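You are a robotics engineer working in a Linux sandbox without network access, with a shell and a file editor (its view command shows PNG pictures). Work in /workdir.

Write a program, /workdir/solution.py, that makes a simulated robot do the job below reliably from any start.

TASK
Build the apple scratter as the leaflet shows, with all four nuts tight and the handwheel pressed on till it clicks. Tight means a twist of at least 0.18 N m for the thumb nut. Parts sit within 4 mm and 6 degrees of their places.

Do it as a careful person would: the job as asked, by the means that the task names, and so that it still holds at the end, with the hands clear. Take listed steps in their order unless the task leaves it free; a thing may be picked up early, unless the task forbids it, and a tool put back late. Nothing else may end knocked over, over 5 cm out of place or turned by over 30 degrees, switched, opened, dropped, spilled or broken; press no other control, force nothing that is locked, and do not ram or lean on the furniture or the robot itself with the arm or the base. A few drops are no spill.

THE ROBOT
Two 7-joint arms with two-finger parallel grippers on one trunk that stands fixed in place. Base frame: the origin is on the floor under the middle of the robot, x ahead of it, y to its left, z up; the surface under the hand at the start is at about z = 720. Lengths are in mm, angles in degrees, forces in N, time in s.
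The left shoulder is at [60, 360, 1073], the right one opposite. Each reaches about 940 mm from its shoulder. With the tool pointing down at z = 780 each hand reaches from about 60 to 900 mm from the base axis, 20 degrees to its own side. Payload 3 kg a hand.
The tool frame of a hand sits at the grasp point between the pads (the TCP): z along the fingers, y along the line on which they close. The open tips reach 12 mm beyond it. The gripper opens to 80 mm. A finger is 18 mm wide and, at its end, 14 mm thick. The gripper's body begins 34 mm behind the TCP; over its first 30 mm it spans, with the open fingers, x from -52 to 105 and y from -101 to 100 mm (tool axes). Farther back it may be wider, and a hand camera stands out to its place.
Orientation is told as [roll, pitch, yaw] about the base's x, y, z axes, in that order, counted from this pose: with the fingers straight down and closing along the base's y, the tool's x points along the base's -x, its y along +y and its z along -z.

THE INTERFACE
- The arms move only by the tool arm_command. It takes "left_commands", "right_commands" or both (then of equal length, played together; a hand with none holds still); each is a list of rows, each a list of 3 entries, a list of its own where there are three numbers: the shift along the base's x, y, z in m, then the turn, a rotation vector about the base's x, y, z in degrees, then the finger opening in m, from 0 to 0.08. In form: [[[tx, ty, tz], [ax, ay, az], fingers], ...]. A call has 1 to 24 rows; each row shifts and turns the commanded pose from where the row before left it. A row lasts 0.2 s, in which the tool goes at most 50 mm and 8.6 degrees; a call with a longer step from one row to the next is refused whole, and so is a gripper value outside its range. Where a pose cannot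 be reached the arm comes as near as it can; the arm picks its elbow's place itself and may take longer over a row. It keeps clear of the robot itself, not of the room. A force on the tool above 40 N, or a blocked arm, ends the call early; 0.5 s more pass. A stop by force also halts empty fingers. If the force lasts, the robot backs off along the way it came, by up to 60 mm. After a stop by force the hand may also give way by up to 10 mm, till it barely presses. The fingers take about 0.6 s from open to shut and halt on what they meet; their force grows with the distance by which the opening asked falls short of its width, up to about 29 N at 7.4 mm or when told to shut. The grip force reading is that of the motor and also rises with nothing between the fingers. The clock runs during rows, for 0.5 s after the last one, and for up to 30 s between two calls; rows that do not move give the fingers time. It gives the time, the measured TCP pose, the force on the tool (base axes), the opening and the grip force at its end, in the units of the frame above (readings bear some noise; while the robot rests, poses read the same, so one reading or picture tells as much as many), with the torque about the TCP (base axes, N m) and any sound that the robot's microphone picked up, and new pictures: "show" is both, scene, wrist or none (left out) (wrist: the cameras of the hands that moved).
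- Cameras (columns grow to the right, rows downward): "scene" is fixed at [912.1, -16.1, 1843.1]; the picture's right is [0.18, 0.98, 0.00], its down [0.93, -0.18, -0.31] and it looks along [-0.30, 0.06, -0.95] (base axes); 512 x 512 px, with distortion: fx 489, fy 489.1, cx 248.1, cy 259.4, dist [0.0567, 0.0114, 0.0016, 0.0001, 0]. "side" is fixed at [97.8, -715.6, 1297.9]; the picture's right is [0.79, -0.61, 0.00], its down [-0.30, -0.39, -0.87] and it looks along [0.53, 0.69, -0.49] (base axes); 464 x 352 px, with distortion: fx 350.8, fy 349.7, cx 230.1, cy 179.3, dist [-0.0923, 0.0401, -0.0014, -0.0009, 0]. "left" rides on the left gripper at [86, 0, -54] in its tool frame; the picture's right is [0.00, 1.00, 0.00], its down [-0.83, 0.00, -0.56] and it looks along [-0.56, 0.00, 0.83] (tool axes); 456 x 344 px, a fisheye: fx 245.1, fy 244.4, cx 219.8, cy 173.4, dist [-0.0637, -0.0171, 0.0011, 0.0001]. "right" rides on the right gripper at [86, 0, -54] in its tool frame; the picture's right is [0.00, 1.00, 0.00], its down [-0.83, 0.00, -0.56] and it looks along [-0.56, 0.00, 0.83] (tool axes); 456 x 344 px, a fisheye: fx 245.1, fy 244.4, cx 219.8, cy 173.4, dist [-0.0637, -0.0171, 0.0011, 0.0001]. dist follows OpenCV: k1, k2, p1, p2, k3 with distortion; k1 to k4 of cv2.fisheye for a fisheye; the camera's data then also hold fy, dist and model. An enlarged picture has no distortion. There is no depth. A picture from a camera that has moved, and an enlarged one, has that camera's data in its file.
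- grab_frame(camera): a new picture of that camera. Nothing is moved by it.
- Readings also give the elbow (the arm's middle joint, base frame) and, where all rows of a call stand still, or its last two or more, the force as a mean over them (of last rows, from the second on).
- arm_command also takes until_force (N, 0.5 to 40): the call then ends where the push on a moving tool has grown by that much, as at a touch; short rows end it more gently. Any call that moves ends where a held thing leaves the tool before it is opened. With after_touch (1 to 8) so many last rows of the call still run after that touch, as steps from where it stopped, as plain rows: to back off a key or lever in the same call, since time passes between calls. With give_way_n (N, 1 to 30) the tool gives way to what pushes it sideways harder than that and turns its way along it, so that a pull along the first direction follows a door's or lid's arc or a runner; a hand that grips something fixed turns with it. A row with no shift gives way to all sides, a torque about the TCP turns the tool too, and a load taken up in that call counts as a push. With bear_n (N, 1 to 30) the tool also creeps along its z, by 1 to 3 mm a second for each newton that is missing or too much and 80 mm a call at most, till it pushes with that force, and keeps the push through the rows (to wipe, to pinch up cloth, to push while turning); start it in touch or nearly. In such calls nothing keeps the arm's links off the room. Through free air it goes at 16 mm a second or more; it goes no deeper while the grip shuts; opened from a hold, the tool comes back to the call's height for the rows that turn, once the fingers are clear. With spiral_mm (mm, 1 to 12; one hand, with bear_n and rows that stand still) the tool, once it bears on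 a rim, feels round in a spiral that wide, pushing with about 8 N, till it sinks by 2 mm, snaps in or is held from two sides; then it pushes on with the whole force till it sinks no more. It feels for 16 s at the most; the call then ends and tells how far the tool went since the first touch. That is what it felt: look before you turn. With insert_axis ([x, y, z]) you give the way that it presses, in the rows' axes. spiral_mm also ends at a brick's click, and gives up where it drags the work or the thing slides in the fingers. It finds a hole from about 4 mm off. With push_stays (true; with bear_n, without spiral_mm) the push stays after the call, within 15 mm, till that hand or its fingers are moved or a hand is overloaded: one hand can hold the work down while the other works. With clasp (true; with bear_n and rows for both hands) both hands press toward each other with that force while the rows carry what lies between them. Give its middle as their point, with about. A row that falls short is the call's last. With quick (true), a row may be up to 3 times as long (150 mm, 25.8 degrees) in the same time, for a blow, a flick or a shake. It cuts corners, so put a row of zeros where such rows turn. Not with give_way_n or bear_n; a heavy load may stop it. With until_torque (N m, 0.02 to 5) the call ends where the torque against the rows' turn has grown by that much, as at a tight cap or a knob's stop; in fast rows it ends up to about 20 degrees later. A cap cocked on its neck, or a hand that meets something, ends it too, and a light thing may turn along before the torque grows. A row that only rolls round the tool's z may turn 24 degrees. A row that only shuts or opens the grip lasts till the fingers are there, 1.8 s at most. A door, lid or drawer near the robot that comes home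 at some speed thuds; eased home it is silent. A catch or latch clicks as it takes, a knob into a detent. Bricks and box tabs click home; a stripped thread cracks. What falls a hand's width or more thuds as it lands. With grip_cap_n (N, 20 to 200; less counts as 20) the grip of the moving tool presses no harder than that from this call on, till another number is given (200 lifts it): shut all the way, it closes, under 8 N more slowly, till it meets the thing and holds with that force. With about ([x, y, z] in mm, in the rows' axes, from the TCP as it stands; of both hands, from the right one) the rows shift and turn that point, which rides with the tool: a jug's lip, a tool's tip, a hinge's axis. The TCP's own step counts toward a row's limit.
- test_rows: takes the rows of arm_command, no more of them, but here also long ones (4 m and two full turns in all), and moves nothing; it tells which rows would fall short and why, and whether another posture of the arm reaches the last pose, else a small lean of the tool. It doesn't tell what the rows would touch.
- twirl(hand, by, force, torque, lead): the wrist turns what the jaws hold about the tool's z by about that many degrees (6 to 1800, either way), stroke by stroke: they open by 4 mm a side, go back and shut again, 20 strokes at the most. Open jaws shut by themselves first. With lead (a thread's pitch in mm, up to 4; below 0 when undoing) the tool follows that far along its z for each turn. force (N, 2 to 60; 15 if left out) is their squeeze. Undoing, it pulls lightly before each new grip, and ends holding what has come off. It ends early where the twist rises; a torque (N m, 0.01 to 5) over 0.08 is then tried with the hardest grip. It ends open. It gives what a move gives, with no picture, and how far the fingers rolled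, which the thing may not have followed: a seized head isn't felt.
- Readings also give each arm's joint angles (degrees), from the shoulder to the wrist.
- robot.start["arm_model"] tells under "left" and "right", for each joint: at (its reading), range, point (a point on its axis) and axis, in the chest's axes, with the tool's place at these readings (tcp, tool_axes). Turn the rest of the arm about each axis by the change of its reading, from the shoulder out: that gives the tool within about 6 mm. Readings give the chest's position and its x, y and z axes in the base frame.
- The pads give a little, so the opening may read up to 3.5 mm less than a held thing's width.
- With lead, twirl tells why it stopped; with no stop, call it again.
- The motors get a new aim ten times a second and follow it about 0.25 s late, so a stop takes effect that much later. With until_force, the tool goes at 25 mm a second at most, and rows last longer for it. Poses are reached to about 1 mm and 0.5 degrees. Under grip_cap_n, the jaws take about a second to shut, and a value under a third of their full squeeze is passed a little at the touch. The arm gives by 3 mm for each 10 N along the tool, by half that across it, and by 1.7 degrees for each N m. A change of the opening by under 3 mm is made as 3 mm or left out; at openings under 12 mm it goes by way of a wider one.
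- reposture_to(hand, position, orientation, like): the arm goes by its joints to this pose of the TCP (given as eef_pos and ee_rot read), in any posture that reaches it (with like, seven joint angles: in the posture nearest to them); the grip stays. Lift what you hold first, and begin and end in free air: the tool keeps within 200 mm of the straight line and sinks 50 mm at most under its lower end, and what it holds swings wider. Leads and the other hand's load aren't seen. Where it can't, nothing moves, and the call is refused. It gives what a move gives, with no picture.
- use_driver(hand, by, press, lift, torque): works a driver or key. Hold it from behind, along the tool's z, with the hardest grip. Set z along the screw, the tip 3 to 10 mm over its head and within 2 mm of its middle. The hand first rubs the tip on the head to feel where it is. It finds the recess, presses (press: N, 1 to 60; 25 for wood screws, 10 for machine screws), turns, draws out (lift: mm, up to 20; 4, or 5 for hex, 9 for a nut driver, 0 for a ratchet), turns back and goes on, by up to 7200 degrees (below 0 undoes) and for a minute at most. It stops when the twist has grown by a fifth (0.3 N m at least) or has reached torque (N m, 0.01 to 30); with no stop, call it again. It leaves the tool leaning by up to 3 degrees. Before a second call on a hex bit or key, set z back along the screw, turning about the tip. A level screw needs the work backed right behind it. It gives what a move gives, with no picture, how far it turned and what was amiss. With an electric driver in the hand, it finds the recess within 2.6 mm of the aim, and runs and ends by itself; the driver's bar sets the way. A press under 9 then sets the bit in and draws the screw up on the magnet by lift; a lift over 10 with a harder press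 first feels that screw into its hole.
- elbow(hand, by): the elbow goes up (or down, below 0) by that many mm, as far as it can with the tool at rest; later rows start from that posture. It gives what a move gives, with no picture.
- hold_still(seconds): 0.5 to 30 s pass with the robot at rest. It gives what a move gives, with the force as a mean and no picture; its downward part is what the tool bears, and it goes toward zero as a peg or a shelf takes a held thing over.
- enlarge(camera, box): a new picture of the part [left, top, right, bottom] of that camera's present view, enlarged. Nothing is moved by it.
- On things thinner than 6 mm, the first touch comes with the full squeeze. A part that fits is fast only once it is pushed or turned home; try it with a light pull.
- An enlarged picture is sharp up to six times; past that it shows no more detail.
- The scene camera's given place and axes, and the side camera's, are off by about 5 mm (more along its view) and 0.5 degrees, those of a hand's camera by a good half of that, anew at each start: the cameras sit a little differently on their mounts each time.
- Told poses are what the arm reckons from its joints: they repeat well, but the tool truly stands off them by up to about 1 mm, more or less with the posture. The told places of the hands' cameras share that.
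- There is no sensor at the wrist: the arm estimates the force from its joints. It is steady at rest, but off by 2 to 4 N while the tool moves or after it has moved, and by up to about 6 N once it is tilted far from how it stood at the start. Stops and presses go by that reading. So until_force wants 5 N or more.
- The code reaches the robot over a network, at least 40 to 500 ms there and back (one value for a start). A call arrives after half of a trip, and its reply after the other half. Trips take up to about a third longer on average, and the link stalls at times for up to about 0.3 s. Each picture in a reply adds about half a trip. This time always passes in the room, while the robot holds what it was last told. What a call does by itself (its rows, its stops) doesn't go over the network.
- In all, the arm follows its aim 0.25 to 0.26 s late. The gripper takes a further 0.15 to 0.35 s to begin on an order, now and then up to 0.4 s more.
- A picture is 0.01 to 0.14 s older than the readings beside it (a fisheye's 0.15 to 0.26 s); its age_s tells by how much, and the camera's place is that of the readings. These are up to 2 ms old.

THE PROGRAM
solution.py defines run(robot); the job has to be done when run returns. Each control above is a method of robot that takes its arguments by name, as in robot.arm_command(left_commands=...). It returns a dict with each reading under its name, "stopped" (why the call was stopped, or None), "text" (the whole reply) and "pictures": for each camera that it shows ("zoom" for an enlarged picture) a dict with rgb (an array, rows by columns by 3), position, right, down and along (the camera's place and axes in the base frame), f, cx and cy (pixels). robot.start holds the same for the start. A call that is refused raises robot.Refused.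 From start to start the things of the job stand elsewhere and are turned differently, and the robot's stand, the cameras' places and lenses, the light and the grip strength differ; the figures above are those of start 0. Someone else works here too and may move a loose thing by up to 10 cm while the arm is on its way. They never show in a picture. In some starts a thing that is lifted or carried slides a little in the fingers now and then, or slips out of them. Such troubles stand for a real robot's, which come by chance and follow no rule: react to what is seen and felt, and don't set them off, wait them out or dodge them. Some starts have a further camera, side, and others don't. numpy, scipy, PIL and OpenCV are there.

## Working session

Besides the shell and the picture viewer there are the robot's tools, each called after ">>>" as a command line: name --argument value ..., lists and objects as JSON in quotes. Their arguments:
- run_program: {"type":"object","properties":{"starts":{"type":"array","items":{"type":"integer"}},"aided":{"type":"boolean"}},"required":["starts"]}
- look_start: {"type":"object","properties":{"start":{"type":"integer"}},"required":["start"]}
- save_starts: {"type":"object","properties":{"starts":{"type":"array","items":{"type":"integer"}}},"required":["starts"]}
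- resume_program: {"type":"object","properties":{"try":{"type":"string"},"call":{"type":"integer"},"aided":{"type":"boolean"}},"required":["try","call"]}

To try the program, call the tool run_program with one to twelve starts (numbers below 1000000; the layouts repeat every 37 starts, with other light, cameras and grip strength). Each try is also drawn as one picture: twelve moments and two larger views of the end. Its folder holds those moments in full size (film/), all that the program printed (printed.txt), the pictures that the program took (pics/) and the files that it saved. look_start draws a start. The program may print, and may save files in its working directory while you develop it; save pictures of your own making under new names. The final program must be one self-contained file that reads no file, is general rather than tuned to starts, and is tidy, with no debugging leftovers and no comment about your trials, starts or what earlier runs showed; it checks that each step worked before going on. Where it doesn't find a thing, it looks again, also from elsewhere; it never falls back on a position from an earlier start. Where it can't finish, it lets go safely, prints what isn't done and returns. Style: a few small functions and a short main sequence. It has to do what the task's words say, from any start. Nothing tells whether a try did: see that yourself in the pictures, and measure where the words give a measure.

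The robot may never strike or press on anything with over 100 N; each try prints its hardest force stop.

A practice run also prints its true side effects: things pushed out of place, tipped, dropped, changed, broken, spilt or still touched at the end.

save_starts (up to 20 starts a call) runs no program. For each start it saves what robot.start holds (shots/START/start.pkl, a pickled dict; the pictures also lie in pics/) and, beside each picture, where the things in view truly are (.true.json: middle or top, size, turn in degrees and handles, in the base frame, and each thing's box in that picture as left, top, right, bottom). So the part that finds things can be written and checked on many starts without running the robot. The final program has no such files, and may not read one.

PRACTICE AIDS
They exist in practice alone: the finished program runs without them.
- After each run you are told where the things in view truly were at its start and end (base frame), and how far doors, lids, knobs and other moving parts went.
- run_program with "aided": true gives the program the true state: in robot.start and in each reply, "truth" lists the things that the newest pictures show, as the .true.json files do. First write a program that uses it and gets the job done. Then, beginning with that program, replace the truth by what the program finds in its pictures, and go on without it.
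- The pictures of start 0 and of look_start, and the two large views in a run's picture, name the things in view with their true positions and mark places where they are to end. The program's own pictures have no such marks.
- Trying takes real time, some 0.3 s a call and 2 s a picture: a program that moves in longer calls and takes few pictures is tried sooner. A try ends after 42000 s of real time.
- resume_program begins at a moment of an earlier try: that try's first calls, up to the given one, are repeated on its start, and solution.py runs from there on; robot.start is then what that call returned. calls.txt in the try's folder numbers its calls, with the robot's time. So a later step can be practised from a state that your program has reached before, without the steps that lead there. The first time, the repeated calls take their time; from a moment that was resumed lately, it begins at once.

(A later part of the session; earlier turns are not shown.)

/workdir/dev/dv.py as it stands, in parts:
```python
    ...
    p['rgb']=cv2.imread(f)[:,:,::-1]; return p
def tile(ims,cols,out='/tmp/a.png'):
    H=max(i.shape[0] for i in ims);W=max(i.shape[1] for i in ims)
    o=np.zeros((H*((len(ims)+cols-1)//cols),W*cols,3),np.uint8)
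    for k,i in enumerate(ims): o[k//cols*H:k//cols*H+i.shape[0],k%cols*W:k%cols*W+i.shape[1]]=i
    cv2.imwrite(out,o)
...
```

>>> run_program --starts '[14,15,26,1,2,9,10,12,17,19,21,22]' --aided true

```text
start 14: the program ran to its end; ended at 3008 s after 1408 calls; force stops 1, the hardest at 40 N; side effects: none; picture: runs/027_start14/film.png
truly, at the start (base frame, mm): scratter base middle [597.0, 52.0, 801.0], turned -88.0 degrees; pulp dish middle [642.0, 506.0, 735.0], turned 4.0 degrees; oak cheek middle [612.0, 203.0, 770.0], turned -89.0 degrees; top rail middle [686.0, -73.0, 731.0], turned -82.0 degrees; bronze bush middle [455.0, -237.0, 733.0], turned 40.0 degrees; oak cheek middle [675.0, 250.0, 770.0], turned 88.0 degrees; top rail middle [502.0, -142.0, 731.0], turned 88.0 degrees; bronze bush middle [850.0, -262.0, 733.0], turned 178.0 degrees; breast board middle [650.0, 350.0, 768.0], turned 0.0 degrees; breast board middle [650.0, 310.0, 768.0], turned 0.0 degrees; studded drum middle [841.0, 259.0, 758.0], turned 180.0 degrees; green hopper middle [663.0, -282.0, 751.0], turned -1.0 degrees; thumb nut middle [743.0, 15.0, 731.0], turned 17.0 degrees; thumb nut middle [770.0, 335.0, 731.0], turned -46.0 degrees; thumb nut middle [812.0, 18.0, 731.0], turned -150.0 degrees; thumb nut middle [864.0, -139.0, 731.0], turned 75.0 degrees
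truly, at the end (base frame, mm): scratter base middle [596.0, 55.0, 801.0], turned -90.0 degrees; pulp dish middle [596.0, 54.0, 750.0], turned -90.0 degrees; oak cheek middle [597.0, 116.0, 790.0], turned 90.0 degrees; top rail middle [595.0, -4.0, 851.0], turned 90.0 degrees; bronze bush middle [595.0, -4.0, 827.0], turned 89.0 degrees; oak cheek middle [594.0, -4.0, 790.0], turned -90.0 degrees; top rail middle [597.0, 115.0, 851.0], turned 90.0 degrees; bronze bush middle [597.0, 116.0, 827.0], turned -90.0 degrees; breast board middle [558.0, 56.0, 820.0], turned -91.0 degrees; breast board middle [634.0, 56.0, 820.0], turned -91.0 degrees; studded drum middle [595.0, 39.0, 833.0], turned -1.0 degrees; green hopper middle [596.0, 56.0, 893.0], turned 90.0 degrees; thumb nut middle [515.0, -5.0, 881.0], turned 81.0 degrees; thumb nut middle [676.0, 115.0, 881.0], turned 162.0 degrees; thumb nut middle [675.0, -5.0, 881.0], turned -128.0 degrees; thumb nut middle [516.0, 115.0, 881.0], turned 171.0 degrees
Trouble: the wheel is not where it was
SLIP bush
Trouble: harness slip
Trouble: the fingers missed the bush
SLIP drum
Trouble: harness slip
Trouble: the drum is not where it was
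SLIP hopper
Trouble: harness slip
SLIP wheel
Trouble: harness slip
The scratter is built.

start 15: the program ran to its end; ended at 4866 s after 2485 calls; force stops 1, the hardest at 40 N; side effects: none; picture: runs/027_start15/film.png
truly, at the start (base frame, mm): scratter base middle [667.0, 72.0, 801.0], turned -94.0 degrees; pulp dish middle [524.0, 436.0, 735.0], turned 93.0 degrees; oak cheek middle [655.0, 199.0, 770.0], turned -95.0 degrees; top rail middle [711.0, -63.0, 731.0], turned -87.0 degrees; bronze bush middle [448.0, 2.0, 733.0], turned -166.0 degrees; oak cheek middle [645.0, 255.0, 770.0], turned 90.0 degrees; top rail middle [507.0, -203.0, 731.0], turned 148.0 degrees; bronze bush middle [465.0, -70.0, 733.0], turned -34.0 degrees; breast board middle [650.0, 350.0, 768.0], turned 0.0 degrees; breast board middle [650.0, 310.0, 768.0], turned 0.0 degrees; studded drum middle [841.0, 259.0, 758.0], turned 180.0 degrees; green hopper middle [686.0, -286.0, 751.0], turned -20.0 degrees; thumb nut middle [874.0, 43.0, 731.0], turned -82.0 degrees; thumb nut middle [796.0, -111.0, 731.0], turned -164.0 degrees; thumb nut middle [729.0, -134.0, 731.0], turned -44.0 degrees; thumb nut middle [819.0, -177.0, 731.0], turned -91.0 degrees
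truly, at the end (base frame, mm): scratter base middle [672.0, 66.0, 801.0], turned -95.0 degrees; pulp dish middle [673.0, 66.0, 750.0], turned -94.0 degrees; oak cheek middle [678.0, 125.0, 790.0], turned 85.0 degrees; top rail middle [676.0, 126.0, 851.0], turned -95.0 degrees; bronze bush middle [668.0, 6.0, 827.0], turned -95.0 degrees; oak cheek middle [668.0, 6.0, 790.0], turned -95.0 degrees; top rail middle [668.0, 6.0, 851.0], turned -94.0 degrees; bronze bush middle [678.0, 126.0, 827.0], turned -95.0 degrees; breast board middle [635.0, 68.0, 820.0], turned -95.0 degrees; breast board middle [711.0, 63.0, 820.0], turned -95.0 degrees; studded drum middle [672.0, 50.0, 833.0], turned 175.0 degrees; green hopper middle [673.0, 67.0, 893.0], turned 85.0 degrees; thumb nut middle [440.0, 141.0, 731.0], turned 97.0 degrees; thumb nut middle [747.0, 0.0, 888.0], turned -79.0 degrees; thumb nut middle [733.0, -130.0, 731.0], turned -53.0 degrees; thumb nut middle [339.0, 80.0, 731.0], turned 149.0 degrees
Trouble: the hand does not get at the nut
Trouble: the hand does not get at the nut
Trouble: the wheel is not where it was
SLIP cheek
Trouble: harness slip
SLIP bush
Trouble: harness slip
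SLIP board
Trouble: harness slip
Trouble: the board is not where it was
SLIP drum
Trouble: harness slip
SLIP rail
Trouble: harness slip
SLIP hopper
Trouble: harness slip
Trouble: the nut is not on its rod
Trouble: the right hand falls short
Trouble: the right hand falls short
Trouble: the right hand falls short
Trouble: the right hand falls short
Trouble: the right hand falls short
Trouble: the right hand falls short
Trouble: the right hand falls short
Not done: nut, nut, nut, nut, wheel

start 26: the program ran to its end; ended at 2322 s after 1052 calls; force stops 0; side effects: none; picture: runs/027_start26/film.png
truly, at the start (base frame, mm): scratter base middle [683.0, -38.0, 801.0], turned -91.0 degrees; pulp dish middle [401.0, 179.0, 735.0], turned 74.0 degrees; oak cheek middle [593.0, 86.0, 770.0], turned -97.0 degrees; top rail middle [704.0, -164.0, 731.0], turned 88.0 degrees; bronze bush middle [797.0, -229.0, 733.0], turned -161.0 degrees; oak cheek middle [648.0, 164.0, 770.0], turned 92.0 degrees; top rail middle [528.0, -183.0, 731.0], turned 178.0 degrees; bronze bush middle [465.0, -457.0, 733.0], turned -134.0 degrees; breast board middle [650.0, 250.0, 768.0], turned 0.0 degrees; breast board middle [650.0, 210.0, 768.0], turned 0.0 degrees; studded drum middle [841.0, 159.0, 758.0], turned 180.0 degrees; green hopper middle [692.0, -376.0, 751.0], turned 14.0 degrees; thumb nut middle [834.0, -25.0, 731.0], turned 92.0 degrees; thumb nut middle [829.0, -163.0, 731.0], turned -3.0 degrees; thumb nut middle [914.0, 249.0, 731.0], turned 76.0 degrees; thumb nut middle [520.0, 25.0, 731.0], turned -68.0 degrees
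truly, at the end (base frame, mm): scratter base middle [683.0, -38.0, 801.0], turned -91.0 degrees; pulp dish middle [684.0, -38.0, 750.0], turned -91.0 degrees; oak cheek middle [682.0, -98.0, 790.0], turned -91.0 degrees; top rail middle [421.0, -80.0, 731.0], turned -180.0 degrees; bronze bush middle [682.0, -97.0, 827.0], turned 89.0 degrees; oak cheek middle [685.0, 23.0, 790.0], turned 89.0 degrees; top rail middle [528.0, -183.0, 731.0], turned 178.0 degrees; bronze bush middle [686.0, 23.0, 827.0], turned -91.0 degrees; breast board middle [646.0, -36.0, 820.0], turned 88.0 degrees; breast board middle [722.0, -38.0, 820.0], turned -92.0 degrees; studded drum middle [760.0, 395.0, 749.0], turned -63.0 degrees; green hopper middle [692.0, -376.0, 751.0], turned 14.0 degrees; thumb nut middle [398.0, -279.0, 731.0], turned 78.0 degrees; thumb nut middle [640.0, -199.0, 731.0], turned 68.0 degrees; thumb nut middle [485.0, 320.0, 731.0], turned -105.0 degrees; thumb nut middle [520.0, 25.0, 731.0], turned -68.0 degrees
SLIP drum
Trouble: harness slip
Trouble: the left hand was stopped: stopped in row 6 (left hand): the held thing left the tool; the commanded pose is now the measured one
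Trouble: the board is not where it was
Trouble: the right hand falls short
SLIP board
Trouble: harness slip
Trouble: the left hand was stopped: stopped in row 4 (left hand): the held thing left the tool; the commanded pose is now the measured one
Trouble: no way to take a drum to its place
Trouble: no way to take a drum to its place
Trouble: no way to take a drum to its place
Trouble: no way to take a drum to its place
Trouble: no way to take a drum to its place
Trouble: no way to take a drum to its place
Trouble: no way to take a drum to its place
Trouble: no way to take a drum to its place
Not done: drum, rail, rail, hopper, nut, nut, nut, nut, wheel

start 1: the program ran to its end; ended at 2881 s after 1315 calls; force stops 0; side effects: none; picture: runs/027_start1/film.png
truly, at the start (base frame, mm): scratter base middle [550.0, 1.0, 801.0], turned -78.0 degrees; pulp dish middle [655.0, 433.0, 735.0], turned -121.0 degrees; oak cheek middle [555.0, 154.0, 770.0], turned -93.0 degrees; top rail middle [546.0, -150.0, 731.0], turned -90.0 degrees; bronze bush middle [355.0, -71.0, 733.0], turned -122.0 degrees; oak cheek middle [575.0, 206.0, 770.0], turned 92.0 degrees; top rail middle [628.0, -227.0, 731.0], turned -94.0 degrees; bronze bush middle [486.0, -286.0, 733.0], turned -120.0 degrees; breast board middle [550.0, 300.0, 768.0], turned 0.0 degrees; breast board middle [550.0, 260.0, 768.0], turned 0.0 degrees; studded drum middle [741.0, 209.0, 758.0], turned 180.0 degrees; green hopper middle [525.0, -425.0, 751.0], turned 89.0 degrees; thumb nut middle [721.0, -57.0, 731.0], turned -161.0 degrees; thumb nut middle [849.0, 239.0, 731.0], turned -64.0 degrees; thumb nut middle [589.0, -292.0, 731.0], turned -79.0 degrees; thumb nut middle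 [794.0, -46.0, 731.0], turned -93.0 degrees
truly, at the end (base frame, mm): scratter base middle [546.0, 4.0, 801.0], turned -77.0 degrees; pulp dish middle [547.0, 3.0, 750.0], turned 103.0 degrees; oak cheek middle [560.0, -55.0, 790.0], turned -76.0 degrees; top rail middle [559.0, -55.0, 851.0], turned 104.0 degrees; bronze bush middle [561.0, -55.0, 827.0], turned -76.0 degrees; oak cheek middle [532.0, 62.0, 790.0], turned 104.0 degrees; top rail middle [533.0, 62.0, 851.0], turned 104.0 degrees; bronze bush middle [532.0, 63.0, 827.0], turned -76.0 degrees; breast board middle [509.0, -5.0, 820.0], turned -77.0 degrees; breast board middle [583.0, 13.0, 820.0], turned -77.0 degrees; studded drum middle [551.0, -13.0, 833.0], turned -167.0 degrees; green hopper middle [546.0, 4.0, 893.0], turned 104.0 degrees; thumb nut middle [638.0, -36.0, 881.0], turned -151.0 degrees; thumb nut middle [482.0, -73.0, 881.0], turned -120.0 degrees; thumb nut middle [610.0, 81.0, 881.0], turned 48.0 degrees; thumb nut middle [454.0, 44.0, 881.0], turned -103.0 degrees
Trouble: the fingers missed the nut
SLIP nut
Trouble: harness slip
SLIP bush
Trouble: harness slip
SLIP drum
Trouble: harness slip
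Trouble: the drum is not where it was
Trouble: the drum is not where it was
The scratter is built.

start 2: the program ran to its end; ended at 2996 s after 1352 calls; force stops 0; side effects: none; picture: runs/027_start2/film.png
truly, at the start (base frame, mm): scratter base middle [517.0, 21.0, 801.0], turned -95.0 degrees; pulp dish middle [468.0, 455.0, 735.0], turned -83.0 degrees; oak cheek middle [559.0, 154.0, 770.0], turned -90.0 degrees; top rail middle [568.0, -203.0, 731.0], turned -64.0 degrees; bronze bush middle [492.0, -286.0, 733.0], turned -104.0 degrees; oak cheek middle [575.0, 200.0, 770.0], turned 88.0 degrees; top rail middle [370.0, -251.0, 731.0], turned 165.0 degrees; bronze bush middle [523.0, -108.0, 733.0], turned -20.0 degrees; breast board middle [550.0, 300.0, 768.0], turned 0.0 degrees; breast board middle [550.0, 260.0, 768.0], turned 0.0 degrees; studded drum middle [741.0, 209.0, 758.0], turned 180.0 degrees; green hopper middle [613.0, -434.0, 751.0], turned -12.0 degrees; thumb nut middle [718.0, -159.0, 731.0], turned 180.0 degrees; thumb nut middle [659.0, 289.0, 731.0], turned 56.0 degrees; thumb nut middle [736.0, 13.0, 731.0], turned -16.0 degrees; thumb nut middle [754.0, -71.0, 731.0], turned 29.0 degrees
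truly, at the end (base frame, mm): scratter base middle [516.0, 21.0, 801.0], turned -97.0 degrees; pulp dish middle [516.0, 21.0, 750.0], turned 83.0 degrees; oak cheek middle [524.0, 81.0, 790.0], turned 83.0 degrees; top rail middle [510.0, -39.0, 851.0], turned 83.0 degrees; bronze bush middle [509.0, -38.0, 827.0], turned 83.0 degrees; oak cheek middle [509.0, -37.0, 790.0], turned -97.0 degrees; top rail middle [523.0, 80.0, 851.0], turned -97.0 degrees; bronze bush middle [524.0, 81.0, 827.0], turned -97.0 degrees; breast board middle [479.0, 26.0, 820.0], turned -98.0 degrees; breast board middle [554.0, 18.0, 820.0], turned -98.0 degrees; studded drum middle [514.0, 5.0, 833.0], turned -7.0 degrees; green hopper middle [517.0, 21.0, 893.0], turned 83.0 degrees; thumb nut middle [589.0, -47.0, 881.0], turned -91.0 degrees; thumb nut middle [444.0, 90.0, 881.0], turned 37.0 degrees; thumb nut middle [430.0, -29.0, 881.0], turned -4.0 degrees; thumb nut middle [603.0, 72.0, 881.0], turned 155.0 degrees
SLIP drum
Trouble: harness slip
Trouble: the drum is not where it was
Trouble: the drum is not where it was
Trouble: the drum is not where it was
SLIP rail
Trouble: harness slip
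Trouble: the hopper is not where it was
SLIP hopper
Trouble: harness slip
SLIP wheel
Trouble: harness slip
The scratter is built.

start 9: the program ran to its end; ended at 5731 s after 2677 calls; force stops 1, the hardest at 40 N; side effects: none; picture: runs/027_start9/film.png
truly, at the start (base frame, mm): scratter base middle [577.0, 115.0, 801.0], turned -91.0 degrees; pulp dish middle [383.0, 473.0, 735.0], turned 180.0 degrees; oak cheek middle [593.0, 242.0, 770.0], turned -94.0 degrees; top rail middle [687.0, -31.0, 731.0], turned -105.0 degrees; bronze bush middle [406.0, 187.0, 733.0], turned -85.0 degrees; oak cheek middle [571.0, 294.0, 770.0], turned 94.0 degrees; top rail middle [469.0, -189.0, 731.0], turned -163.0 degrees; bronze bush middle [626.0, -175.0, 733.0], turned -129.0 degrees; breast board middle [550.0, 400.0, 768.0], turned 0.0 degrees; breast board middle [550.0, 360.0, 768.0], turned 0.0 degrees; studded drum middle [741.0, 309.0, 758.0], turned 180.0 degrees; green hopper middle [659.0, -365.0, 751.0], turned 89.0 degrees; thumb nut middle [720.0, -123.0, 731.0], turned 144.0 degrees; thumb nut middle [804.0, 174.0, 731.0], turned -118.0 degrees; thumb nut middle [543.0, -95.0, 731.0], turned 131.0 degrees; thumb nut middle [555.0, -23.0, 731.0], turned 75.0 degrees
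truly, at the end (base frame, mm): scratter base middle [576.0, 114.0, 801.0], turned -93.0 degrees; pulp dish middle [576.0, 114.0, 750.0], turned 87.0 degrees; oak cheek middle [579.0, 174.0, 790.0], turned 87.0 degrees; top rail middle [573.0, 55.0, 851.0], turned 87.0 degrees; bronze bush middle [579.0, 173.0, 827.0], turned 87.0 degrees; oak cheek middle [572.0, 54.0, 790.0], turned -94.0 degrees; top rail middle [579.0, 174.0, 851.0], turned 87.0 degrees; bronze bush middle [571.0, 54.0, 827.0], turned -94.0 degrees; breast board middle [538.0, 117.0, 820.0], turned -93.0 degrees; breast board middle [613.0, 112.0, 820.0], turned -93.0 degrees; studded drum middle [574.0, 98.0, 833.0], turned -4.0 degrees; green hopper middle [576.0, 115.0, 893.0], turned 86.0 degrees; thumb nut middle [653.0, 50.0, 881.0], turned -117.0 degrees; thumb nut middle [659.0, 170.0, 881.0], turned 18.0 degrees; thumb nut middle [546.0, -90.0, 733.0], turned 50.0 degrees; thumb nut middle [493.0, 59.0, 881.0], turned -91.0 degrees
SLIP wheel
Trouble: harness slip
Trouble: the nut is not where it was
Trouble: the right hand was stopped: stopped in row 16 (right hand): the held thing left the tool; the commanded pose is now the measured one
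SLIP board
Trouble: harness slip
SLIP drum
Trouble: harness slip
Trouble: the drum is not where it was
Trouble: the drum is not where it was
SLIP rail
Trouble: harness slip
Trouble: the right hand was stopped: stopped in row 12 (right hand): the held thing left the tool; the commanded pose is now the measured one
SLIP hopper
Trouble: harness slip
Trouble: the nut is not where it was
Trouble: the nut is not where it was
Trouble: no way to take a nut to its place
Trouble: no way to take a nut to its place
Trouble: no way to take a nut to its place
Trouble: no way to take a nut to its place
Trouble: no way to take a nut to its place
Trouble: no way to take a nut to its place
Trouble: no way to take a nut to its place
Not done: nut, wheel

start 10: the program ran to its end; ended at 2406 s after 1144 calls; force stops 0; side effects: none; picture: runs/027_start10/film.png
truly, at the start (base frame, mm): scratter base middle [561.0, -35.0, 801.0], turned -89.0 degrees; pulp dish middle [454.0, 409.0, 735.0], turned 27.0 degrees; oak cheek middle [594.0, 83.0, 770.0], turned -87.0 degrees; top rail middle [397.0, 31.0, 731.0], turned 167.0 degrees; bronze bush middle [485.0, -163.0, 733.0], turned 136.0 degrees; oak cheek middle [593.0, 157.0, 770.0], turned 85.0 degrees; top rail middle [629.0, -171.0, 731.0], turned -77.0 degrees; bronze bush middle [401.0, -269.0, 733.0], turned -94.0 degrees; breast board middle [550.0, 250.0, 768.0], turned 0.0 degrees; breast board middle [550.0, 210.0, 768.0], turned 0.0 degrees; studded drum middle [741.0, 159.0, 758.0], turned 180.0 degrees; green hopper middle [596.0, -384.0, 751.0], turned 21.0 degrees; thumb nut middle [759.0, -239.0, 731.0], turned -68.0 degrees; thumb nut middle [728.0, -21.0, 731.0], turned -148.0 degrees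; thumb nut middle [714.0, -96.0, 731.0], turned -121.0 degrees; thumb nut middle [800.0, -25.0, 731.0], turned 113.0 degrees
truly, at the end (base frame, mm): scratter base middle [561.0, -34.0, 801.0], turned -89.0 degrees; pulp dish middle [562.0, -35.0, 750.0], turned -89.0 degrees; oak cheek middle [561.0, 26.0, 790.0], turned 90.0 degrees; top rail middle [537.0, 238.0, 748.0], turned -59.0 degrees; bronze bush middle [562.0, -94.0, 827.0], turned 90.0 degrees; oak cheek middle [562.0, -94.0, 790.0], turned -90.0 degrees; top rail middle [561.0, 26.0, 851.0], turned 91.0 degrees; bronze bush middle [562.0, 26.0, 827.0], turned -90.0 degrees; breast board middle [524.0, -34.0, 820.0], turned -90.0 degrees; breast board middle [600.0, -33.0, 820.0], turned 90.0 degrees; studded drum middle [562.0, -50.0, 833.0], turned 0.0 degrees; green hopper middle [596.0, -384.0, 751.0], turned 21.0 degrees; thumb nut middle [760.0, -239.0, 731.0], turned -76.0 degrees; thumb nut middle [339.0, 220.0, 731.0], turned 67.0 degrees; thumb nut middle [480.0, -241.0, 731.0], turned -120.0 degrees; thumb nut middle [339.0, -166.0, 731.0], turned -113.0 degrees
Trouble: the left hand was stopped: stopped in row 5 (left hand): the held thing left the tool; the commanded pose is now the measured one
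Trouble: the right hand was stopped: stopped in row 13 (right hand): the held thing left the tool; the commanded pose is now the measured one
Trouble: the left hand was stopped: stopped in row 9 (left hand): the held thing left the tool; the commanded pose is now the measured one
SLIP rail
Trouble: harness slip
Trouble: the rail is not where it was
Trouble: no way to take a rail to its place
Trouble: no way to take a rail to its place
Trouble: no way to take a rail to its place
Trouble: no way to take a rail to its place
Trouble: no way to take a rail to its place
Trouble: no way to take a rail to its place
Trouble: no way to take a rail to its place
Trouble: no way to take a rail to its place
Not done: rail, hopper, nut, nut, nut, nut, wheel

start 12: the program ran to its end; ended at 2666 s after 1240 calls; force stops 0; side effects: none; picture: runs/027_start12/film.png
truly, at the start (base frame, mm): scratter base middle [609.0, -43.0, 801.0], turned -85.0 degrees; pulp dish middle [605.0, 367.0, 735.0], turned 130.0 degrees; oak cheek middle [561.0, 86.0, 770.0], turned -84.0 degrees; top rail middle [725.0, -189.0, 731.0], turned -98.0 degrees; bronze bush middle [464.0, -401.0, 733.0], turned -2.0 degrees; oak cheek middle [632.0, 149.0, 770.0], turned 93.0 degrees; top rail middle [451.0, -235.0, 731.0], turned -33.0 degrees; bronze bush middle [550.0, -394.0, 733.0], turned 125.0 degrees; breast board middle [600.0, 250.0, 768.0], turned 0.0 degrees; breast board middle [600.0, 210.0, 768.0], turned 0.0 degrees; studded drum middle [791.0, 159.0, 758.0], turned 180.0 degrees; green hopper middle [691.0, -420.0, 751.0], turned 10.0 degrees; thumb nut middle [784.0, -121.0, 731.0], turned 71.0 degrees; thumb nut middle [590.0, -183.0, 731.0], turned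 -69.0 degrees; thumb nut middle [671.0, -269.0, 731.0], turned 115.0 degrees; thumb nut middle [792.0, -279.0, 731.0], turned 88.0 degrees
truly, at the end (base frame, mm): scratter base middle [608.0, -43.0, 801.0], turned -86.0 degrees; pulp dish middle [609.0, -44.0, 750.0], turned 94.0 degrees; oak cheek middle [613.0, -103.0, 790.0], turned -86.0 degrees; top rail middle [613.0, -103.0, 851.0], turned 94.0 degrees; bronze bush middle [605.0, 16.0, 827.0], turned -86.0 degrees; oak cheek middle [604.0, 16.0, 790.0], turned 95.0 degrees; top rail middle [604.0, 16.0, 851.0], turned -86.0 degrees; bronze bush middle [613.0, -103.0, 827.0], turned 94.0 degrees; breast board middle [646.0, -40.0, 820.0], turned -86.0 degrees; breast board middle [571.0, -46.0, 820.0], turned 94.0 degrees; studded drum middle [610.0, -60.0, 833.0], turned -176.0 degrees; green hopper middle [609.0, -43.0, 893.0], turned 94.0 degrees; thumb nut middle [524.0, 11.0, 881.0], turned 10.0 degrees; thumb nut middle [533.0, -109.0, 881.0], turned -162.0 degrees; thumb nut middle [652.0, -279.0, 732.0], turned -45.0 degrees; thumb nut middle [692.0, -97.0, 881.0], turned -134.0 degrees
Trouble: the wheel is not where it was
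SLIP cheek
Trouble: harness slip
SLIP board
Trouble: harness slip
SLIP nut
Trouble: harness slip
Trouble: the nut is not where it was
Trouble: no way to take a nut to its place
Trouble: no way to take a nut to its place
Trouble: no way to take a nut to its place
Trouble: no way to take a nut to its place
Trouble: no way to take a nut to its place
Trouble: no way to take a nut to its place
Not done: nut, wheel

start 17: the program ran to its end; ended at 1188 s after 574 calls; force stops 0; side effects: none; picture: runs/027_start17/film.png
truly, at the start (base frame, mm): scratter base middle [601.0, -8.0, 801.0], turned -83.0 degrees; pulp dish middle [736.0, 497.0, 735.0], turned 143.0 degrees; oak cheek middle [620.0, 118.0, 770.0], turned -88.0 degrees; top rail middle [629.0, -141.0, 731.0], turned -96.0 degrees; bronze bush middle [433.0, -365.0, 733.0], turned -61.0 degrees; oak cheek middle [643.0, 182.0, 770.0], turned 96.0 degrees; top rail middle [633.0, -206.0, 731.0], turned -90.0 degrees; bronze bush middle [568.0, -268.0, 733.0], turned -177.0 degrees; breast board middle [600.0, 300.0, 768.0], turned 0.0 degrees; breast board middle [600.0, 260.0, 768.0], turned 0.0 degrees; studded drum middle [791.0, 209.0, 758.0], turned 180.0 degrees; green hopper middle [691.0, -374.0, 751.0], turned -92.0 degrees; thumb nut middle [760.0, -77.0, 731.0], turned 152.0 degrees; thumb nut middle [786.0, -247.0, 731.0], turned -169.0 degrees; thumb nut middle [846.0, -114.0, 731.0], turned -3.0 degrees; thumb nut middle [519.0, -357.0, 731.0], turned 72.0 degrees
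truly, at the end (base frame, mm): scratter base middle [601.0, -8.0, 801.0], turned -83.0 degrees; pulp dish middle [601.0, -8.0, 750.0], turned 97.0 degrees; oak cheek middle [605.0, 159.0, 730.0], turned -120.0 degrees; top rail middle [536.0, -173.0, 731.0], turned -74.0 degrees; bronze bush middle [433.0, -365.0, 733.0], turned -61.0 degrees; oak cheek middle [595.0, 51.0, 790.0], turned 97.0 degrees; top rail middle [633.0, -206.0, 731.0], turned -90.0 degrees; bronze bush middle [568.0, -268.0, 733.0], turned -177.0 degrees; breast board middle [600.0, 300.0, 768.0], turned 0.0 degrees; breast board middle [600.0, 260.0, 768.0], turned 0.0 degrees; studded drum middle [791.0, 209.0, 758.0], turned 180.0 degrees; green hopper middle [691.0, -374.0, 751.0], turned -92.0 degrees; thumb nut middle [380.0, 1.0, 731.0], turned -159.0 degrees; thumb nut middle [786.0, -247.0, 731.0], turned -169.0 degrees; thumb nut middle [339.0, -120.0, 731.0], turned -29.0 degrees; thumb nut middle [519.0, -357.0, 731.0], turned 72.0 degrees
SLIP rail
Trouble: harness slip
SLIP cheek
Trouble: harness slip
Trouble: the cheek is not where it was
Trouble: the cheek is not where it was
Trouble: no way to take a cheek to its place
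Trouble: no way to take a cheek to its place
Trouble: no way to take a cheek to its place
Trouble: no way to take a cheek to its place
Trouble: no way to take a cheek to its place
Trouble: no way to take a cheek to its place
Not done: cheek, bush, bush, board, board, drum, rail, rail, hopper, nut, nut, nut, nut, wheel

start 19: the program ran to its end; ended at 1276 s after 635 calls; force stops 0; side effects: none; picture: runs/027_start19/film.png
truly, at the start (base frame, mm): scratter base middle [562.0, 54.0, 801.0], turned -85.0 degrees; pulp dish middle [549.0, 506.0, 735.0], turned 140.0 degrees; oak cheek middle [585.0, 184.0, 770.0], turned -96.0 degrees; top rail middle [625.0, -91.0, 731.0], turned -89.0 degrees; bronze bush middle [402.0, -271.0, 733.0], turned -83.0 degrees; oak cheek middle [557.0, 260.0, 770.0], turned 92.0 degrees; top rail middle [581.0, -156.0, 731.0], turned -107.0 degrees; bronze bush middle [467.0, -259.0, 733.0], turned -15.0 degrees; breast board middle [550.0, 350.0, 768.0], turned 0.0 degrees; breast board middle [550.0, 310.0, 768.0], turned 0.0 degrees; studded drum middle [741.0, 259.0, 758.0], turned 180.0 degrees; green hopper middle [604.0, -336.0, 751.0], turned -6.0 degrees; thumb nut middle [708.0, 109.0, 731.0], turned -175.0 degrees; thumb nut middle [675.0, 391.0, 731.0], turned 118.0 degrees; thumb nut middle [757.0, -37.0, 731.0], turned -58.0 degrees; thumb nut middle [717.0, -150.0, 731.0], turned -12.0 degrees
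truly, at the end (base frame, mm): scratter base middle [562.0, 54.0, 801.0], turned -85.0 degrees; pulp dish middle [563.0, 54.0, 750.0], turned 95.0 degrees; oak cheek middle [558.0, 114.0, 790.0], turned 94.0 degrees; top rail middle [400.0, -160.0, 731.0], turned -45.0 degrees; bronze bush middle [567.0, -4.0, 827.0], turned -86.0 degrees; oak cheek middle [567.0, -5.0, 790.0], turned -85.0 degrees; top rail middle [581.0, -156.0, 731.0], turned -107.0 degrees; bronze bush middle [558.0, 114.0, 827.0], turned -86.0 degrees; breast board middle [305.0, 218.0, 724.0], turned 1.0 degrees; breast board middle [600.0, 58.0, 820.0], turned -86.0 degrees; studded drum middle [741.0, 259.0, 758.0], turned 180.0 degrees; green hopper middle [604.0, -336.0, 751.0], turned -6.0 degrees; thumb nut middle [361.0, -80.0, 731.0], turned 170.0 degrees; thumb nut middle [675.0, 391.0, 731.0], turned 118.0 degrees; thumb nut middle [340.0, 60.0, 731.0], turned 3.0 degrees; thumb nut middle [717.0, -150.0, 731.0], turned -12.0 degrees
SLIP rail
Trouble: harness slip
SLIP dish
Trouble: harness slip
SLIP board
Trouble: harness slip
Trouble: the board is not where it was
Trouble: the right hand falls short
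Trouble: the right hand falls short
Trouble: the right hand falls short
Trouble: the right hand falls short
Trouble: the right hand falls short
Trouble: the right hand falls short
Not done: board, drum, rail, rail, hopper, nut, nut, nut, nut, wheel

start 21: the program ran to its end; ended at 1286 s after 731 calls; force stops 0; side effects: none; picture: runs/027_start21/film.png
truly, at the start (base frame, mm): scratter base middle [585.0, -100.0, 801.0], turned -90.0 degrees; pulp dish middle [641.0, 294.0, 735.0], turned 0.0 degrees; oak cheek middle [563.0, 23.0, 770.0], turned -80.0 degrees; top rail middle [324.0, -255.0, 731.0], turned 164.0 degrees; bronze bush middle [406.0, -67.0, 733.0], turned 122.0 degrees; oak cheek middle [535.0, 107.0, 770.0], turned 95.0 degrees; top rail middle [579.0, -255.0, 731.0], turned -77.0 degrees; bronze bush middle [366.0, -385.0, 733.0], turned 162.0 degrees; breast board middle [550.0, 200.0, 768.0], turned 0.0 degrees; breast board middle [550.0, 160.0, 768.0], turned 0.0 degrees; studded drum middle [741.0, 109.0, 758.0], turned 180.0 degrees; green hopper middle [618.0, -452.0, 751.0], turned -1.0 degrees; thumb nut middle [811.0, 230.0, 731.0], turned 10.0 degrees; thumb nut middle [756.0, -63.0, 731.0], turned -77.0 degrees; thumb nut middle [789.0, -269.0, 731.0], turned -139.0 degrees; thumb nut middle [753.0, -203.0, 731.0], turned 100.0 degrees
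truly, at the end (base frame, mm): scratter base middle [585.0, -100.0, 801.0], turned -90.0 degrees; pulp dish middle [586.0, -101.0, 750.0], turned -90.0 degrees; oak cheek middle [586.0, -160.0, 790.0], turned -90.0 degrees; top rail middle [324.0, -255.0, 731.0], turned 164.0 degrees; bronze bush middle [586.0, -41.0, 827.0], turned 90.0 degrees; oak cheek middle [586.0, -41.0, 790.0], turned 90.0 degrees; top rail middle [581.0, -279.0, 731.0], turned -90.0 degrees; bronze bush middle [587.0, -160.0, 827.0], turned -90.0 degrees; breast board middle [548.0, -100.0, 820.0], turned 90.0 degrees; breast board middle [624.0, -101.0, 820.0], turned 91.0 degrees; studded drum middle [649.0, 10.0, 796.0], turned -71.0 degrees; green hopper middle [618.0, -452.0, 751.0], turned -1.0 degrees; thumb nut middle [811.0, 230.0, 731.0], turned 10.0 degrees; thumb nut middle [339.0, 180.0, 731.0], turned -31.0 degrees; thumb nut middle [789.0, -269.0, 731.0], turned -139.0 degrees; thumb nut middle [338.0, 39.0, 731.0], turned 85.0 degrees
Trouble: the dish is not where it was
SLIP dish
Trouble: harness slip
SLIP drum
Trouble: harness slip
Trouble: no way to take a drum to its place
Trouble: no way to take a drum to its place
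Trouble: no way to take a drum to its place
Trouble: no way to take a drum to its place
Trouble: no way to take a drum to its place
Trouble: no way to take a drum to its place
Trouble: no way to take a drum to its place
Not done: drum, rail, rail, hopper, nut, nut, nut, nut, wheel

start 22: the program ran to its end; ended at 2881 s after 1249 calls; force stops 0; side effects: none; picture: runs/027_start22/film.png
truly, at the start (base frame, mm): scratter base middle [537.0, -54.0, 801.0], turned -86.0 degrees; pulp dish middle [404.0, 329.0, 735.0], turned -61.0 degrees; oak cheek middle [584.0, 67.0, 770.0], turned -92.0 degrees; top rail middle [355.0, 52.0, 731.0], turned 23.0 degrees; bronze bush middle [338.0, -227.0, 733.0], turned -38.0 degrees; oak cheek middle [536.0, 137.0, 770.0], turned 108.0 degrees; top rail middle [565.0, -241.0, 731.0], turned -88.0 degrees; bronze bush middle [544.0, -292.0, 733.0], turned -14.0 degrees; breast board middle [550.0, 250.0, 768.0], turned 0.0 degrees; breast board middle [550.0, 210.0, 768.0], turned 0.0 degrees; studded drum middle [741.0, 159.0, 758.0], turned 180.0 degrees; green hopper middle [596.0, -445.0, 751.0], turned 35.0 degrees; thumb nut middle [888.0, 217.0, 731.0], turned -5.0 degrees; thumb nut middle [658.0, 234.0, 731.0], turned 48.0 degrees; thumb nut middle [809.0, -23.0, 731.0], turned -92.0 degrees; thumb nut middle [690.0, -103.0, 731.0], turned 93.0 degrees
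truly, at the end (base frame, mm): scratter base middle [532.0, -51.0, 801.0], turned -88.0 degrees; pulp dish middle [532.0, -50.0, 750.0], turned 92.0 degrees; oak cheek middle [530.0, 10.0, 790.0], turned 92.0 degrees; top rail middle [529.0, 10.0, 851.0], turned -88.0 degrees; bronze bush middle [534.0, -110.0, 827.0], turned 92.0 degrees; oak cheek middle [534.0, -110.0, 790.0], turned -88.0 degrees; top rail middle [534.0, -110.0, 851.0], turned 92.0 degrees; bronze bush middle [530.0, 10.0, 827.0], turned -88.0 degrees; breast board middle [494.0, -51.0, 820.0], turned 92.0 degrees; breast board middle [570.0, -48.0, 820.0], turned 92.0 degrees; studded drum middle [532.0, -67.0, 833.0], turned -178.0 degrees; green hopper middle [532.0, -49.0, 893.0], turned 92.0 degrees; thumb nut middle [455.0, -114.0, 881.0], turned 88.0 degrees; thumb nut middle [610.0, 13.0, 881.0], turned -88.0 degrees; thumb nut middle [615.0, -107.0, 881.0], turned 116.0 degrees; thumb nut middle [450.0, 6.0, 881.0], turned 152.0 degrees
SLIP nut
Trouble: harness slip
Trouble: the nut is not where it was
SLIP board
Trouble: harness slip
SLIP hopper
Trouble: harness slip
SLIP wheel
Trouble: harness slip
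The scratter is built.
```

```bash
cd /workdir; for s in 26 10 17 19 21 12 9 15; do echo "=== $s"; grep -E "SLIP|BEST|TROUBLE|DRAG|STAGE" runs/027_start$s/log.txt | tail -22 | awk '!(/TROUBLE|BEST/ && s[substr($0,index($0,"]"),60)]++>1)' | cut -c1-190 | tail -9; done
```

```text
=== 26
[675 1486s] BEST board (406.5 140.1 723.7 | 90.0 -0.0 64.9) m=0.75/1.96
[675 1486s] STAGE board right score 7.6 from (406.5 140.1 723.7 | 90.0 -0.0 64.9) tool (458.9 182.4 733.7 | -0.0 0.0 -115.1) open 72 l0 o0 c0 t90 to (460.0 200.0 773.5 | 90.0 -90.0 0.0)
[729 1619s] TROUBLE in travel the left hand was stopped: stopped in row 4 (left hand): the held thing left the tool; the commanded pose is now the measured one
[769 1693s] BEST board (745.5 -39.4 752.3 | 0.0 -0.0 88.7) m=0.32/0.79
[787 1731s] BEST board (464.1 134.4 719.9 | 0.0 -0.0 88.3) m=0.27/2.02
[802 1764s] BEST board (806.6 -28.6 745.8 | 90.0 0.0 -87.7) m=0.27/0.96
[842 1860s] BEST board (460.7 163.2 772.8 | 54.6 90.0 -36.4) m=0.66/2.19
[884 1961s] TROUBLE in next_move no way to take a drum to its place
[911 2012s] TROUBLE in next_move no way to take a drum to its place
=== 10
[831 1768s] BEST rail (720.9 354.5 718.9 | -0.1 12.9 89.6) m=0.78/0.90
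[846 1800s] BEST rail (424.6 209.3 720.1 | -0.0 0.0 102.2) m=0.22/1.79
[882 1875s] BEST rail (664.6 -441.2 815.0 | 90.0 -0.0 24.6) m=0.18/1.66
[895 1903s] BEST rail (844.9 -105.0 815.0 | 90.0 0.0 173.9) m=0.26/1.97
[911 1936s] BEST rail (627.5 -1.6 929.5 | 90.0 -0.0 124.0) m=0.31/1.31
[945 2008s] TROUBLE in next_move no way to take a rail to its place
[986 2083s] BEST rail (488.5 -466.1 815.0 | 90.0 0.0 28.9) m=0.11/1.54
[999 2111s] BEST rail (539.6 15.2 875.1 | 179.4 64.9 -89.9) m=0.58/1.58
[999 2111s] TROUBLE in next_move no way to take a rail to its place
=== 17
[342 677s] DRAG cheek left score 5.6 from (583.0 156.8 729.9 | 96.8 -90.0 0.0) tool (595.2 159.7 753.3 | -0.0 15.0 -75.0) to (583.0 201.8 729.9 | 96.8 -90.0 0.0)
[350 723s] TROUBLE in drag the cheek is not where it was
[387 787s] BEST cheek (584.2 160.5 730.1 | -0.2 77.5 -82.9) m=0.85/1.23
[387 787s] DRAG cheek right score 4.7 from (584.2 160.5 730.1 | -0.2 77.5 -82.9) tool (574.1 125.9 763.7 | -0.0 30.0 105.0) to (561.7 199.5 730.1 | -0.2 77.5 -82.9)
[400 848s] TROUBLE in drag the cheek is not where it was
[439 927s] BEST cheek (574.0 181.8 729.7 | 177.9 -89.4 -83.6) m=0.89/0.76
[439 927s] DRAG cheek left score 5.8 from (574.0 181.8 729.7 | 177.9 -89.4 -83.6) tool (631.3 186.7 752.1 | 0.0 15.0 -45.0) to (605.8 213.6 729.7 | 177.9 -89.4 -83.6)
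[449 978s] TROUBLE in next_move no way to take a cheek to its place
[475 1020s] TROUBLE in next_move no way to take a cheek to its place
=== 19
[243 518s] TROUBLE in carry_out harness slip
[283 590s] BEST dish (509.0 483.6 719.8 | -0.0 -0.0 138.6) m=0.78/2.03
[537 1104s] SLIP board 10 (446.7 246.7 744.3 | -0.0 0.3 -23.8)
[538 1106s] TROUBLE in carry_out harness slip
[578 1178s] BEST board (427.1 226.3 724.2 | 90.0 -0.0 -31.5) m=0.78/1.83
[578 1178s] STAGE board right score 4.3 from (427.1 226.3 724.2 | 90.0 -0.0 -31.5) tool (360.1 232.8 734.2 | 0.0 -0.0 -31.5) open 72 l0 o0 c0 t90 to (360.0 180.0 773.5 | -90.0 90.0 0.0)
[609 1247s] TROUBLE in lay_down the board is not where it was
[611 1252s] TROUBLE in park the right hand falls short
[613 1254s] TROUBLE in park the right hand falls short
=== 21
[192 352s] BEST dish (640.7 294.1 719.9 | -0.0 -0.0 -0.2) m=0.73/2.10
[202 373s] SLIP dish 9 (610.2 297.0 827.5 | 0.3 0.2 172.9)
[203 374s] TROUBLE in carry_out harness slip
[239 431s] BEST dish (599.8 287.0 720.1 | 0.0 0.0 171.6) m=0.71/2.01
[540 958s] SLIP drum 15 (666.3 47.4 919.4 | 0.1 -0.1 -90.0)
[541 959s] TROUBLE in carry_out harness slip
[583 1021s] BEST drum (652.4 19.1 782.3 | -109.5 -50.8 -105.1) m=0.64/1.54
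[583 1021s] TROUBLE in next_move no way to take a drum to its place
[609 1087s] TROUBLE in next_move no way to take a drum to its place
=== 12
[491 956s] DRAG board right score 5.7 from (630.2 104.7 724.5 | 90.0 0.0 -131.6) tool (604.2 133.7 740.0 | 0.0 -0.0 135.0) to (520.2 104.7 724.5 | 90.0 0.0 -131.6)
[540 1075s] STAGE board right score 8.4 from (521.1 106.5 724.1 | 90.0 0.0 -130.8) tool (538.3 171.6 734.1 | -0.0 0.0 -130.8) open 72 l0 o0 c0 t90 to (380.0 -20.0 773.5 | -90.0 90.0 0.0)
[1015 2248s] SLIP nut 17 (768.5 -149.8 860.6 | 0.1 -0.3 95.5)
[1054 2310s] BEST nut (824.3 -160.2 742.7 | 180.0 -0.0 -97.3) m=0.61/1.90
[1054 2310s] STAGE nut right score 10.3 from (824.3 -160.2 742.7 | 180.0 -0.0 -97.3) tool (822.1 -165.7 739.0 | 0.0 -27.0 67.7) open 38 l-27 o0 c0 t75 to (650.6 -279.9 738.1 | 180.0 -75.0 18
[1077 2365s] TROUBLE in lay_down the nut is not where it was
[1115 2438s] BEST nut (662.1 -278.8 729.2 | -61.7 21.2 99.2) m=0.75/1.47
[1115 2438s] TROUBLE in next_move no way to take a nut to its place
[1139 2492s] TROUBLE in next_move no way to take a nut to its place
=== 9
[2505 5351s] BEST nut (904.5 -687.4 732.8 | -66.1 -90.0 0.0) m=0.17/1.52
[2520 5385s] BEST nut (741.9 -657.3 732.9 | 88.6 -90.0 0.0) m=0.18/1.82
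[2533 5418s] BEST nut (389.2 -628.9 732.8 | 81.5 -90.0 0.0) m=0.18/1.78
[2572 5495s] BEST nut (903.8 -686.4 732.8 | -66.4 -90.0 0.0) m=0.17/1.36
[2589 5532s] BEST nut (537.7 -644.6 732.9 | -89.9 -90.0 0.0) m=0.16/1.83
[2604 5568s] BEST nut (652.8 50.1 870.1 | 0.5 0.2 7.7) m=0.85/1.37
[2642 5643s] BEST nut (908.4 -623.2 732.9 | 109.9 -90.0 0.0) m=0.25/1.60
[2657 5678s] BEST nut (808.4 -648.9 732.8 | -87.1 -90.0 0.0) m=0.18/1.71
[2673 5713s] BEST nut (533.0 -621.2 732.8 | 89.0 -90.0 0.0) m=0.13/1.82
=== 15
[2260 4384s] BEST nut (914.9 -698.4 732.8 | -89.2 -90.0 0.0) m=0.23/1.42
[2273 4415s] BEST nut (884.0 -690.8 732.8 | -2.2 -90.0 0.0) m=0.22/1.52
[2286 4449s] BEST nut (709.1 -671.5 741.9 | 180.0 0.0 -134.7) m=0.17/1.91
[2358 4586s] BEST nut (909.7 -677.6 732.9 | 88.2 -90.0 0.0) m=0.24/1.62
[2372 4618s] BEST nut (884.1 -689.9 732.8 | -0.4 -90.0 0.0) m=0.23/1.52
[2385 4649s] BEST nut (610.6 -676.3 732.9 | 66.6 -90.0 0.0) m=0.22/1.70
[2422 4726s] BEST nut (911.1 -676.5 732.8 | 92.1 -90.0 0.0) m=0.23/1.45
[2437 4759s] BEST nut (884.7 -687.7 732.8 | 2.2 -90.0 0.0) m=0.24/1.51
[2452 4794s] BEST nut (191.7 -316.7 732.8 | 165.1 -90.0 0.0) m=0.23/1.48
```

```bash
cd /workdir && ls runs/027_start26/film | head -20; python3 - <<'E'
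import cv2,glob,numpy as np
ims=[]
for s in (26,10,17,19,21,12,9,15):
    im=cv2.imread(f'runs/027_start{s}/film.png'); print(im.shape)
    break
E
for s in 26 10 17 19 21 12; do echo "=== $s"; grep -E "SLIP|BEST|TROUBLE|DRAG|STAGE|FOUND" runs/027_start$s/log.txt | awk '/SLIP/{n=NR} {a[NR]=$0} END{for(i=n;i<=NR&&i<n+7;i++)print a[i]}' | cut -c1-210; done
```

```text
00_0s.png
01_53s.png
02_103s.png
03_200s.png
04_316s.png
05_496s.png
06_810s.png
07_1000s.png
08_1261s.png
09_1550s.png
10_1908s.png
11_2322s.png
(1000, 1280, 3)
=== 26
[631 1398s] SLIP board 16 (416.1 151.1 762.3 | 49.0 9.7 54.9)
[632 1400s] TROUBLE in lay_down harness slip
[675 1486s] BEST board (406.5 140.1 723.7 | 90.0 -0.0 64.9) m=0.75/1.96
[675 1486s] FOUND [] built 6 base (684.0 -37.6 718.9 | 0.0 0.0 -91.3) hopper(693,-376,14) rail(529,-183,178) wheel(941,-370,144) nut(522,25,0) rail(421,-79,-0) nut(640,-200,45) nut(485,320,180) nut(398,-279,45)
[675 1486s] STAGE board right score 7.6 from (406.5 140.1 723.7 | 90.0 -0.0 64.9) tool (458.9 182.4 733.7 | -0.0 0.0 -115.1) open 72 l0 o0 c0 t90 to (460.0 200.0 773.5 | 90.0 -90.0 0.0)
[729 1619s] TROUBLE in travel the left hand was stopped: stopped in row 4 (left hand): the held thing left the tool; the commanded pose is now the measured one
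[769 1693s] BEST board (745.5 -39.4 752.3 | 0.0 -0.0 88.7) m=0.32/0.79
=== 10
[715 1522s] SLIP rail 20 (538.3 43.2 904.0 | -0.0 -0.0 -81.1)
[716 1524s] TROUBLE in carry_out harness slip
[754 1592s] BEST rail (499.4 -471.0 815.0 | 90.0 -0.0 -63.9) m=0.12/1.60
[768 1623s] BEST rail (541.4 240.7 747.4 | 4.3 86.5 -66.8) m=0.88/1.20
[768 1623s] FOUND [] built 8 base (561.8 -34.5 719.2 | 0.0 0.0 -89.7) hopper(596,-384,21) wheel(839,-366,-61) nut(757,-239,-0) nut(340,221,-0) nut(480,-240,45) rail(721,359,-90) nut(340,-166,-90) rail(541,241,-
[768 1623s] DRAG rail left score 5.6 from (541.4 240.7 747.4 | 4.3 86.5 -66.8) tool (549.3 225.6 764.4 | 0.0 15.0 -45.0) to (486.4 336.0 747.4 | 4.3 86.5 -66.8)
[777 1654s] TROUBLE in drag the rail is not where it was
=== 17
[257 506s] SLIP cheek 9 (600.5 124.8 844.0 | -0.4 -0.0 -75.9)
[258 507s] TROUBLE in carry_out harness slip
[297 570s] BEST cheek (583.0 156.8 729.9 | 96.8 -90.0 0.0) m=0.50/0.75
[297 570s] FOUND [] built 1 base (600.8 -7.2 718.9 | 0.0 0.0 -83.0) hopper(691,-374,88) cheek(642,182,96) board(599,260,1) board(600,300,0) drum(790,224,-90) rail(633,-206,90) bush(568,-268,4) bush(434,-364,120
[342 677s] DRAG cheek left score 5.6 from (583.0 156.8 729.9 | 96.8 -90.0 0.0) tool (595.2 159.7 753.3 | -0.0 15.0 -75.0) to (583.0 201.8 729.9 | 96.8 -90.0 0.0)
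[350 723s] TROUBLE in drag the cheek is not where it was
[387 787s] BEST cheek (584.2 160.5 730.1 | -0.2 77.5 -82.9) m=0.85/1.23
=== 19
[537 1104s] SLIP board 10 (446.7 246.7 744.3 | -0.0 0.3 -23.8)
[538 1106s] TROUBLE in carry_out harness slip
[578 1178s] BEST board (427.1 226.3 724.2 | 90.0 -0.0 -31.5) m=0.78/1.83
[578 1178s] FOUND [] built 6 base (562.5 54.6 718.6 | 0.0 0.0 -85.6) hopper(604,-336,174) drum(741,274,-91) rail(580,-156,73) wheel(768,-257,100) nut(717,-150,-0) nut(675,391,-0) nut(340,60,0) nut(361,-80,135) 
[578 1178s] STAGE board right score 4.3 from (427.1 226.3 724.2 | 90.0 -0.0 -31.5) tool (360.1 232.8 734.2 | 0.0 -0.0 -31.5) open 72 l0 o0 c0 t90 to (360.0 180.0 773.5 | -90.0 90.0 0.0)
[609 1247s] TROUBLE in lay_down the board is not where it was
[611 1252s] TROUBLE in park the right hand falls short
=== 21
[540 958s] SLIP drum 15 (666.3 47.4 919.4 | 0.1 -0.1 -90.0)
[541 959s] TROUBLE in carry_out harness slip
[583 1021s] BEST drum (652.4 19.1 782.3 | -109.5 -50.8 -105.1) m=0.64/1.54
[583 1021s] FOUND [] built 7 base (586.5 -100.0 718.5 | 0.0 0.0 -89.9) hopper(619,-451,-0) rail(325,-254,164) wheel(774,-391,-180) nut(788,-268,-0) nut(810,230,-0) nut(338,40,-0) nut(339,180,0) rail(580,-279,-9
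[583 1021s] TROUBLE in next_move no way to take a drum to its place
[609 1087s] FOUND [] built 7 base (586.5 -100.0 718.5 | 0.0 0.0 -89.7) hopper(619,-451,-0) rail(325,-254,164) wheel(774,-391,-180) nut(788,-268,-0) nut(810,230,-0) nut(338,40,-0) nut(339,180,0) rail(580,-279,-9
[609 1087s] TROUBLE in next_move no way to take a drum to its place
=== 12
[1015 2248s] SLIP nut 17 (768.5 -149.8 860.6 | 0.1 -0.3 95.5)
[1016 2250s] TROUBLE in carry_out harness slip
[1054 2310s] BEST nut (824.3 -160.2 742.7 | 180.0 -0.0 -97.3) m=0.61/1.90
[1054 2310s] FOUND [] built 14 base (608.6 -43.8 720.9 | 0.0 0.0 -85.6) wheel(848,-363,109) nut(824,-160,-97) leaflet(902,1,-0) rack(601,210,-0) rack(600,250,-0) cradle(792,174,-91)
[1054 2310s] STAGE nut right score 10.3 from (824.3 -160.2 742.7 | 180.0 -0.0 -97.3) tool (822.1 -165.7 739.0 | 0.0 -27.0 67.7) open 38 l-27 o0 c0 t75 to (650.6 -279.9 738.1 | 180.0 -75.0 180.0)
[1077 2365s] TROUBLE in lay_down the nut is not where it was
[1115 2438s] BEST nut (662.1 -278.8 729.2 | -61.7 21.2 99.2) m=0.75/1.47
```

```bash
cd /workdir && python3 - <<'E'
import cv2,glob,numpy as np
ims=[]
for s in (26,10,17,19,21,12):
    im=cv2.imread(sorted(glob.glob(f'runs/027_start{s}/film/*.png'))[-1]); print(im.shape)
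    im=cv2.resize(im,(520,int(520*im.shape[0]/im.shape[1]))); cv2.putText(im,str(s),(5,20),0,.7,(0,0,255),2); ims.append(im)
cv2.imwrite('/tmp/a.png',np.vstack([np.hstack(ims[:3]),np.hstack(ims[3:])]))
E
```

```text
(400, 640, 3)
(400, 640, 3)
(400, 640, 3)
(400, 640, 3)
(400, 640, 3)
(400, 640, 3)
```

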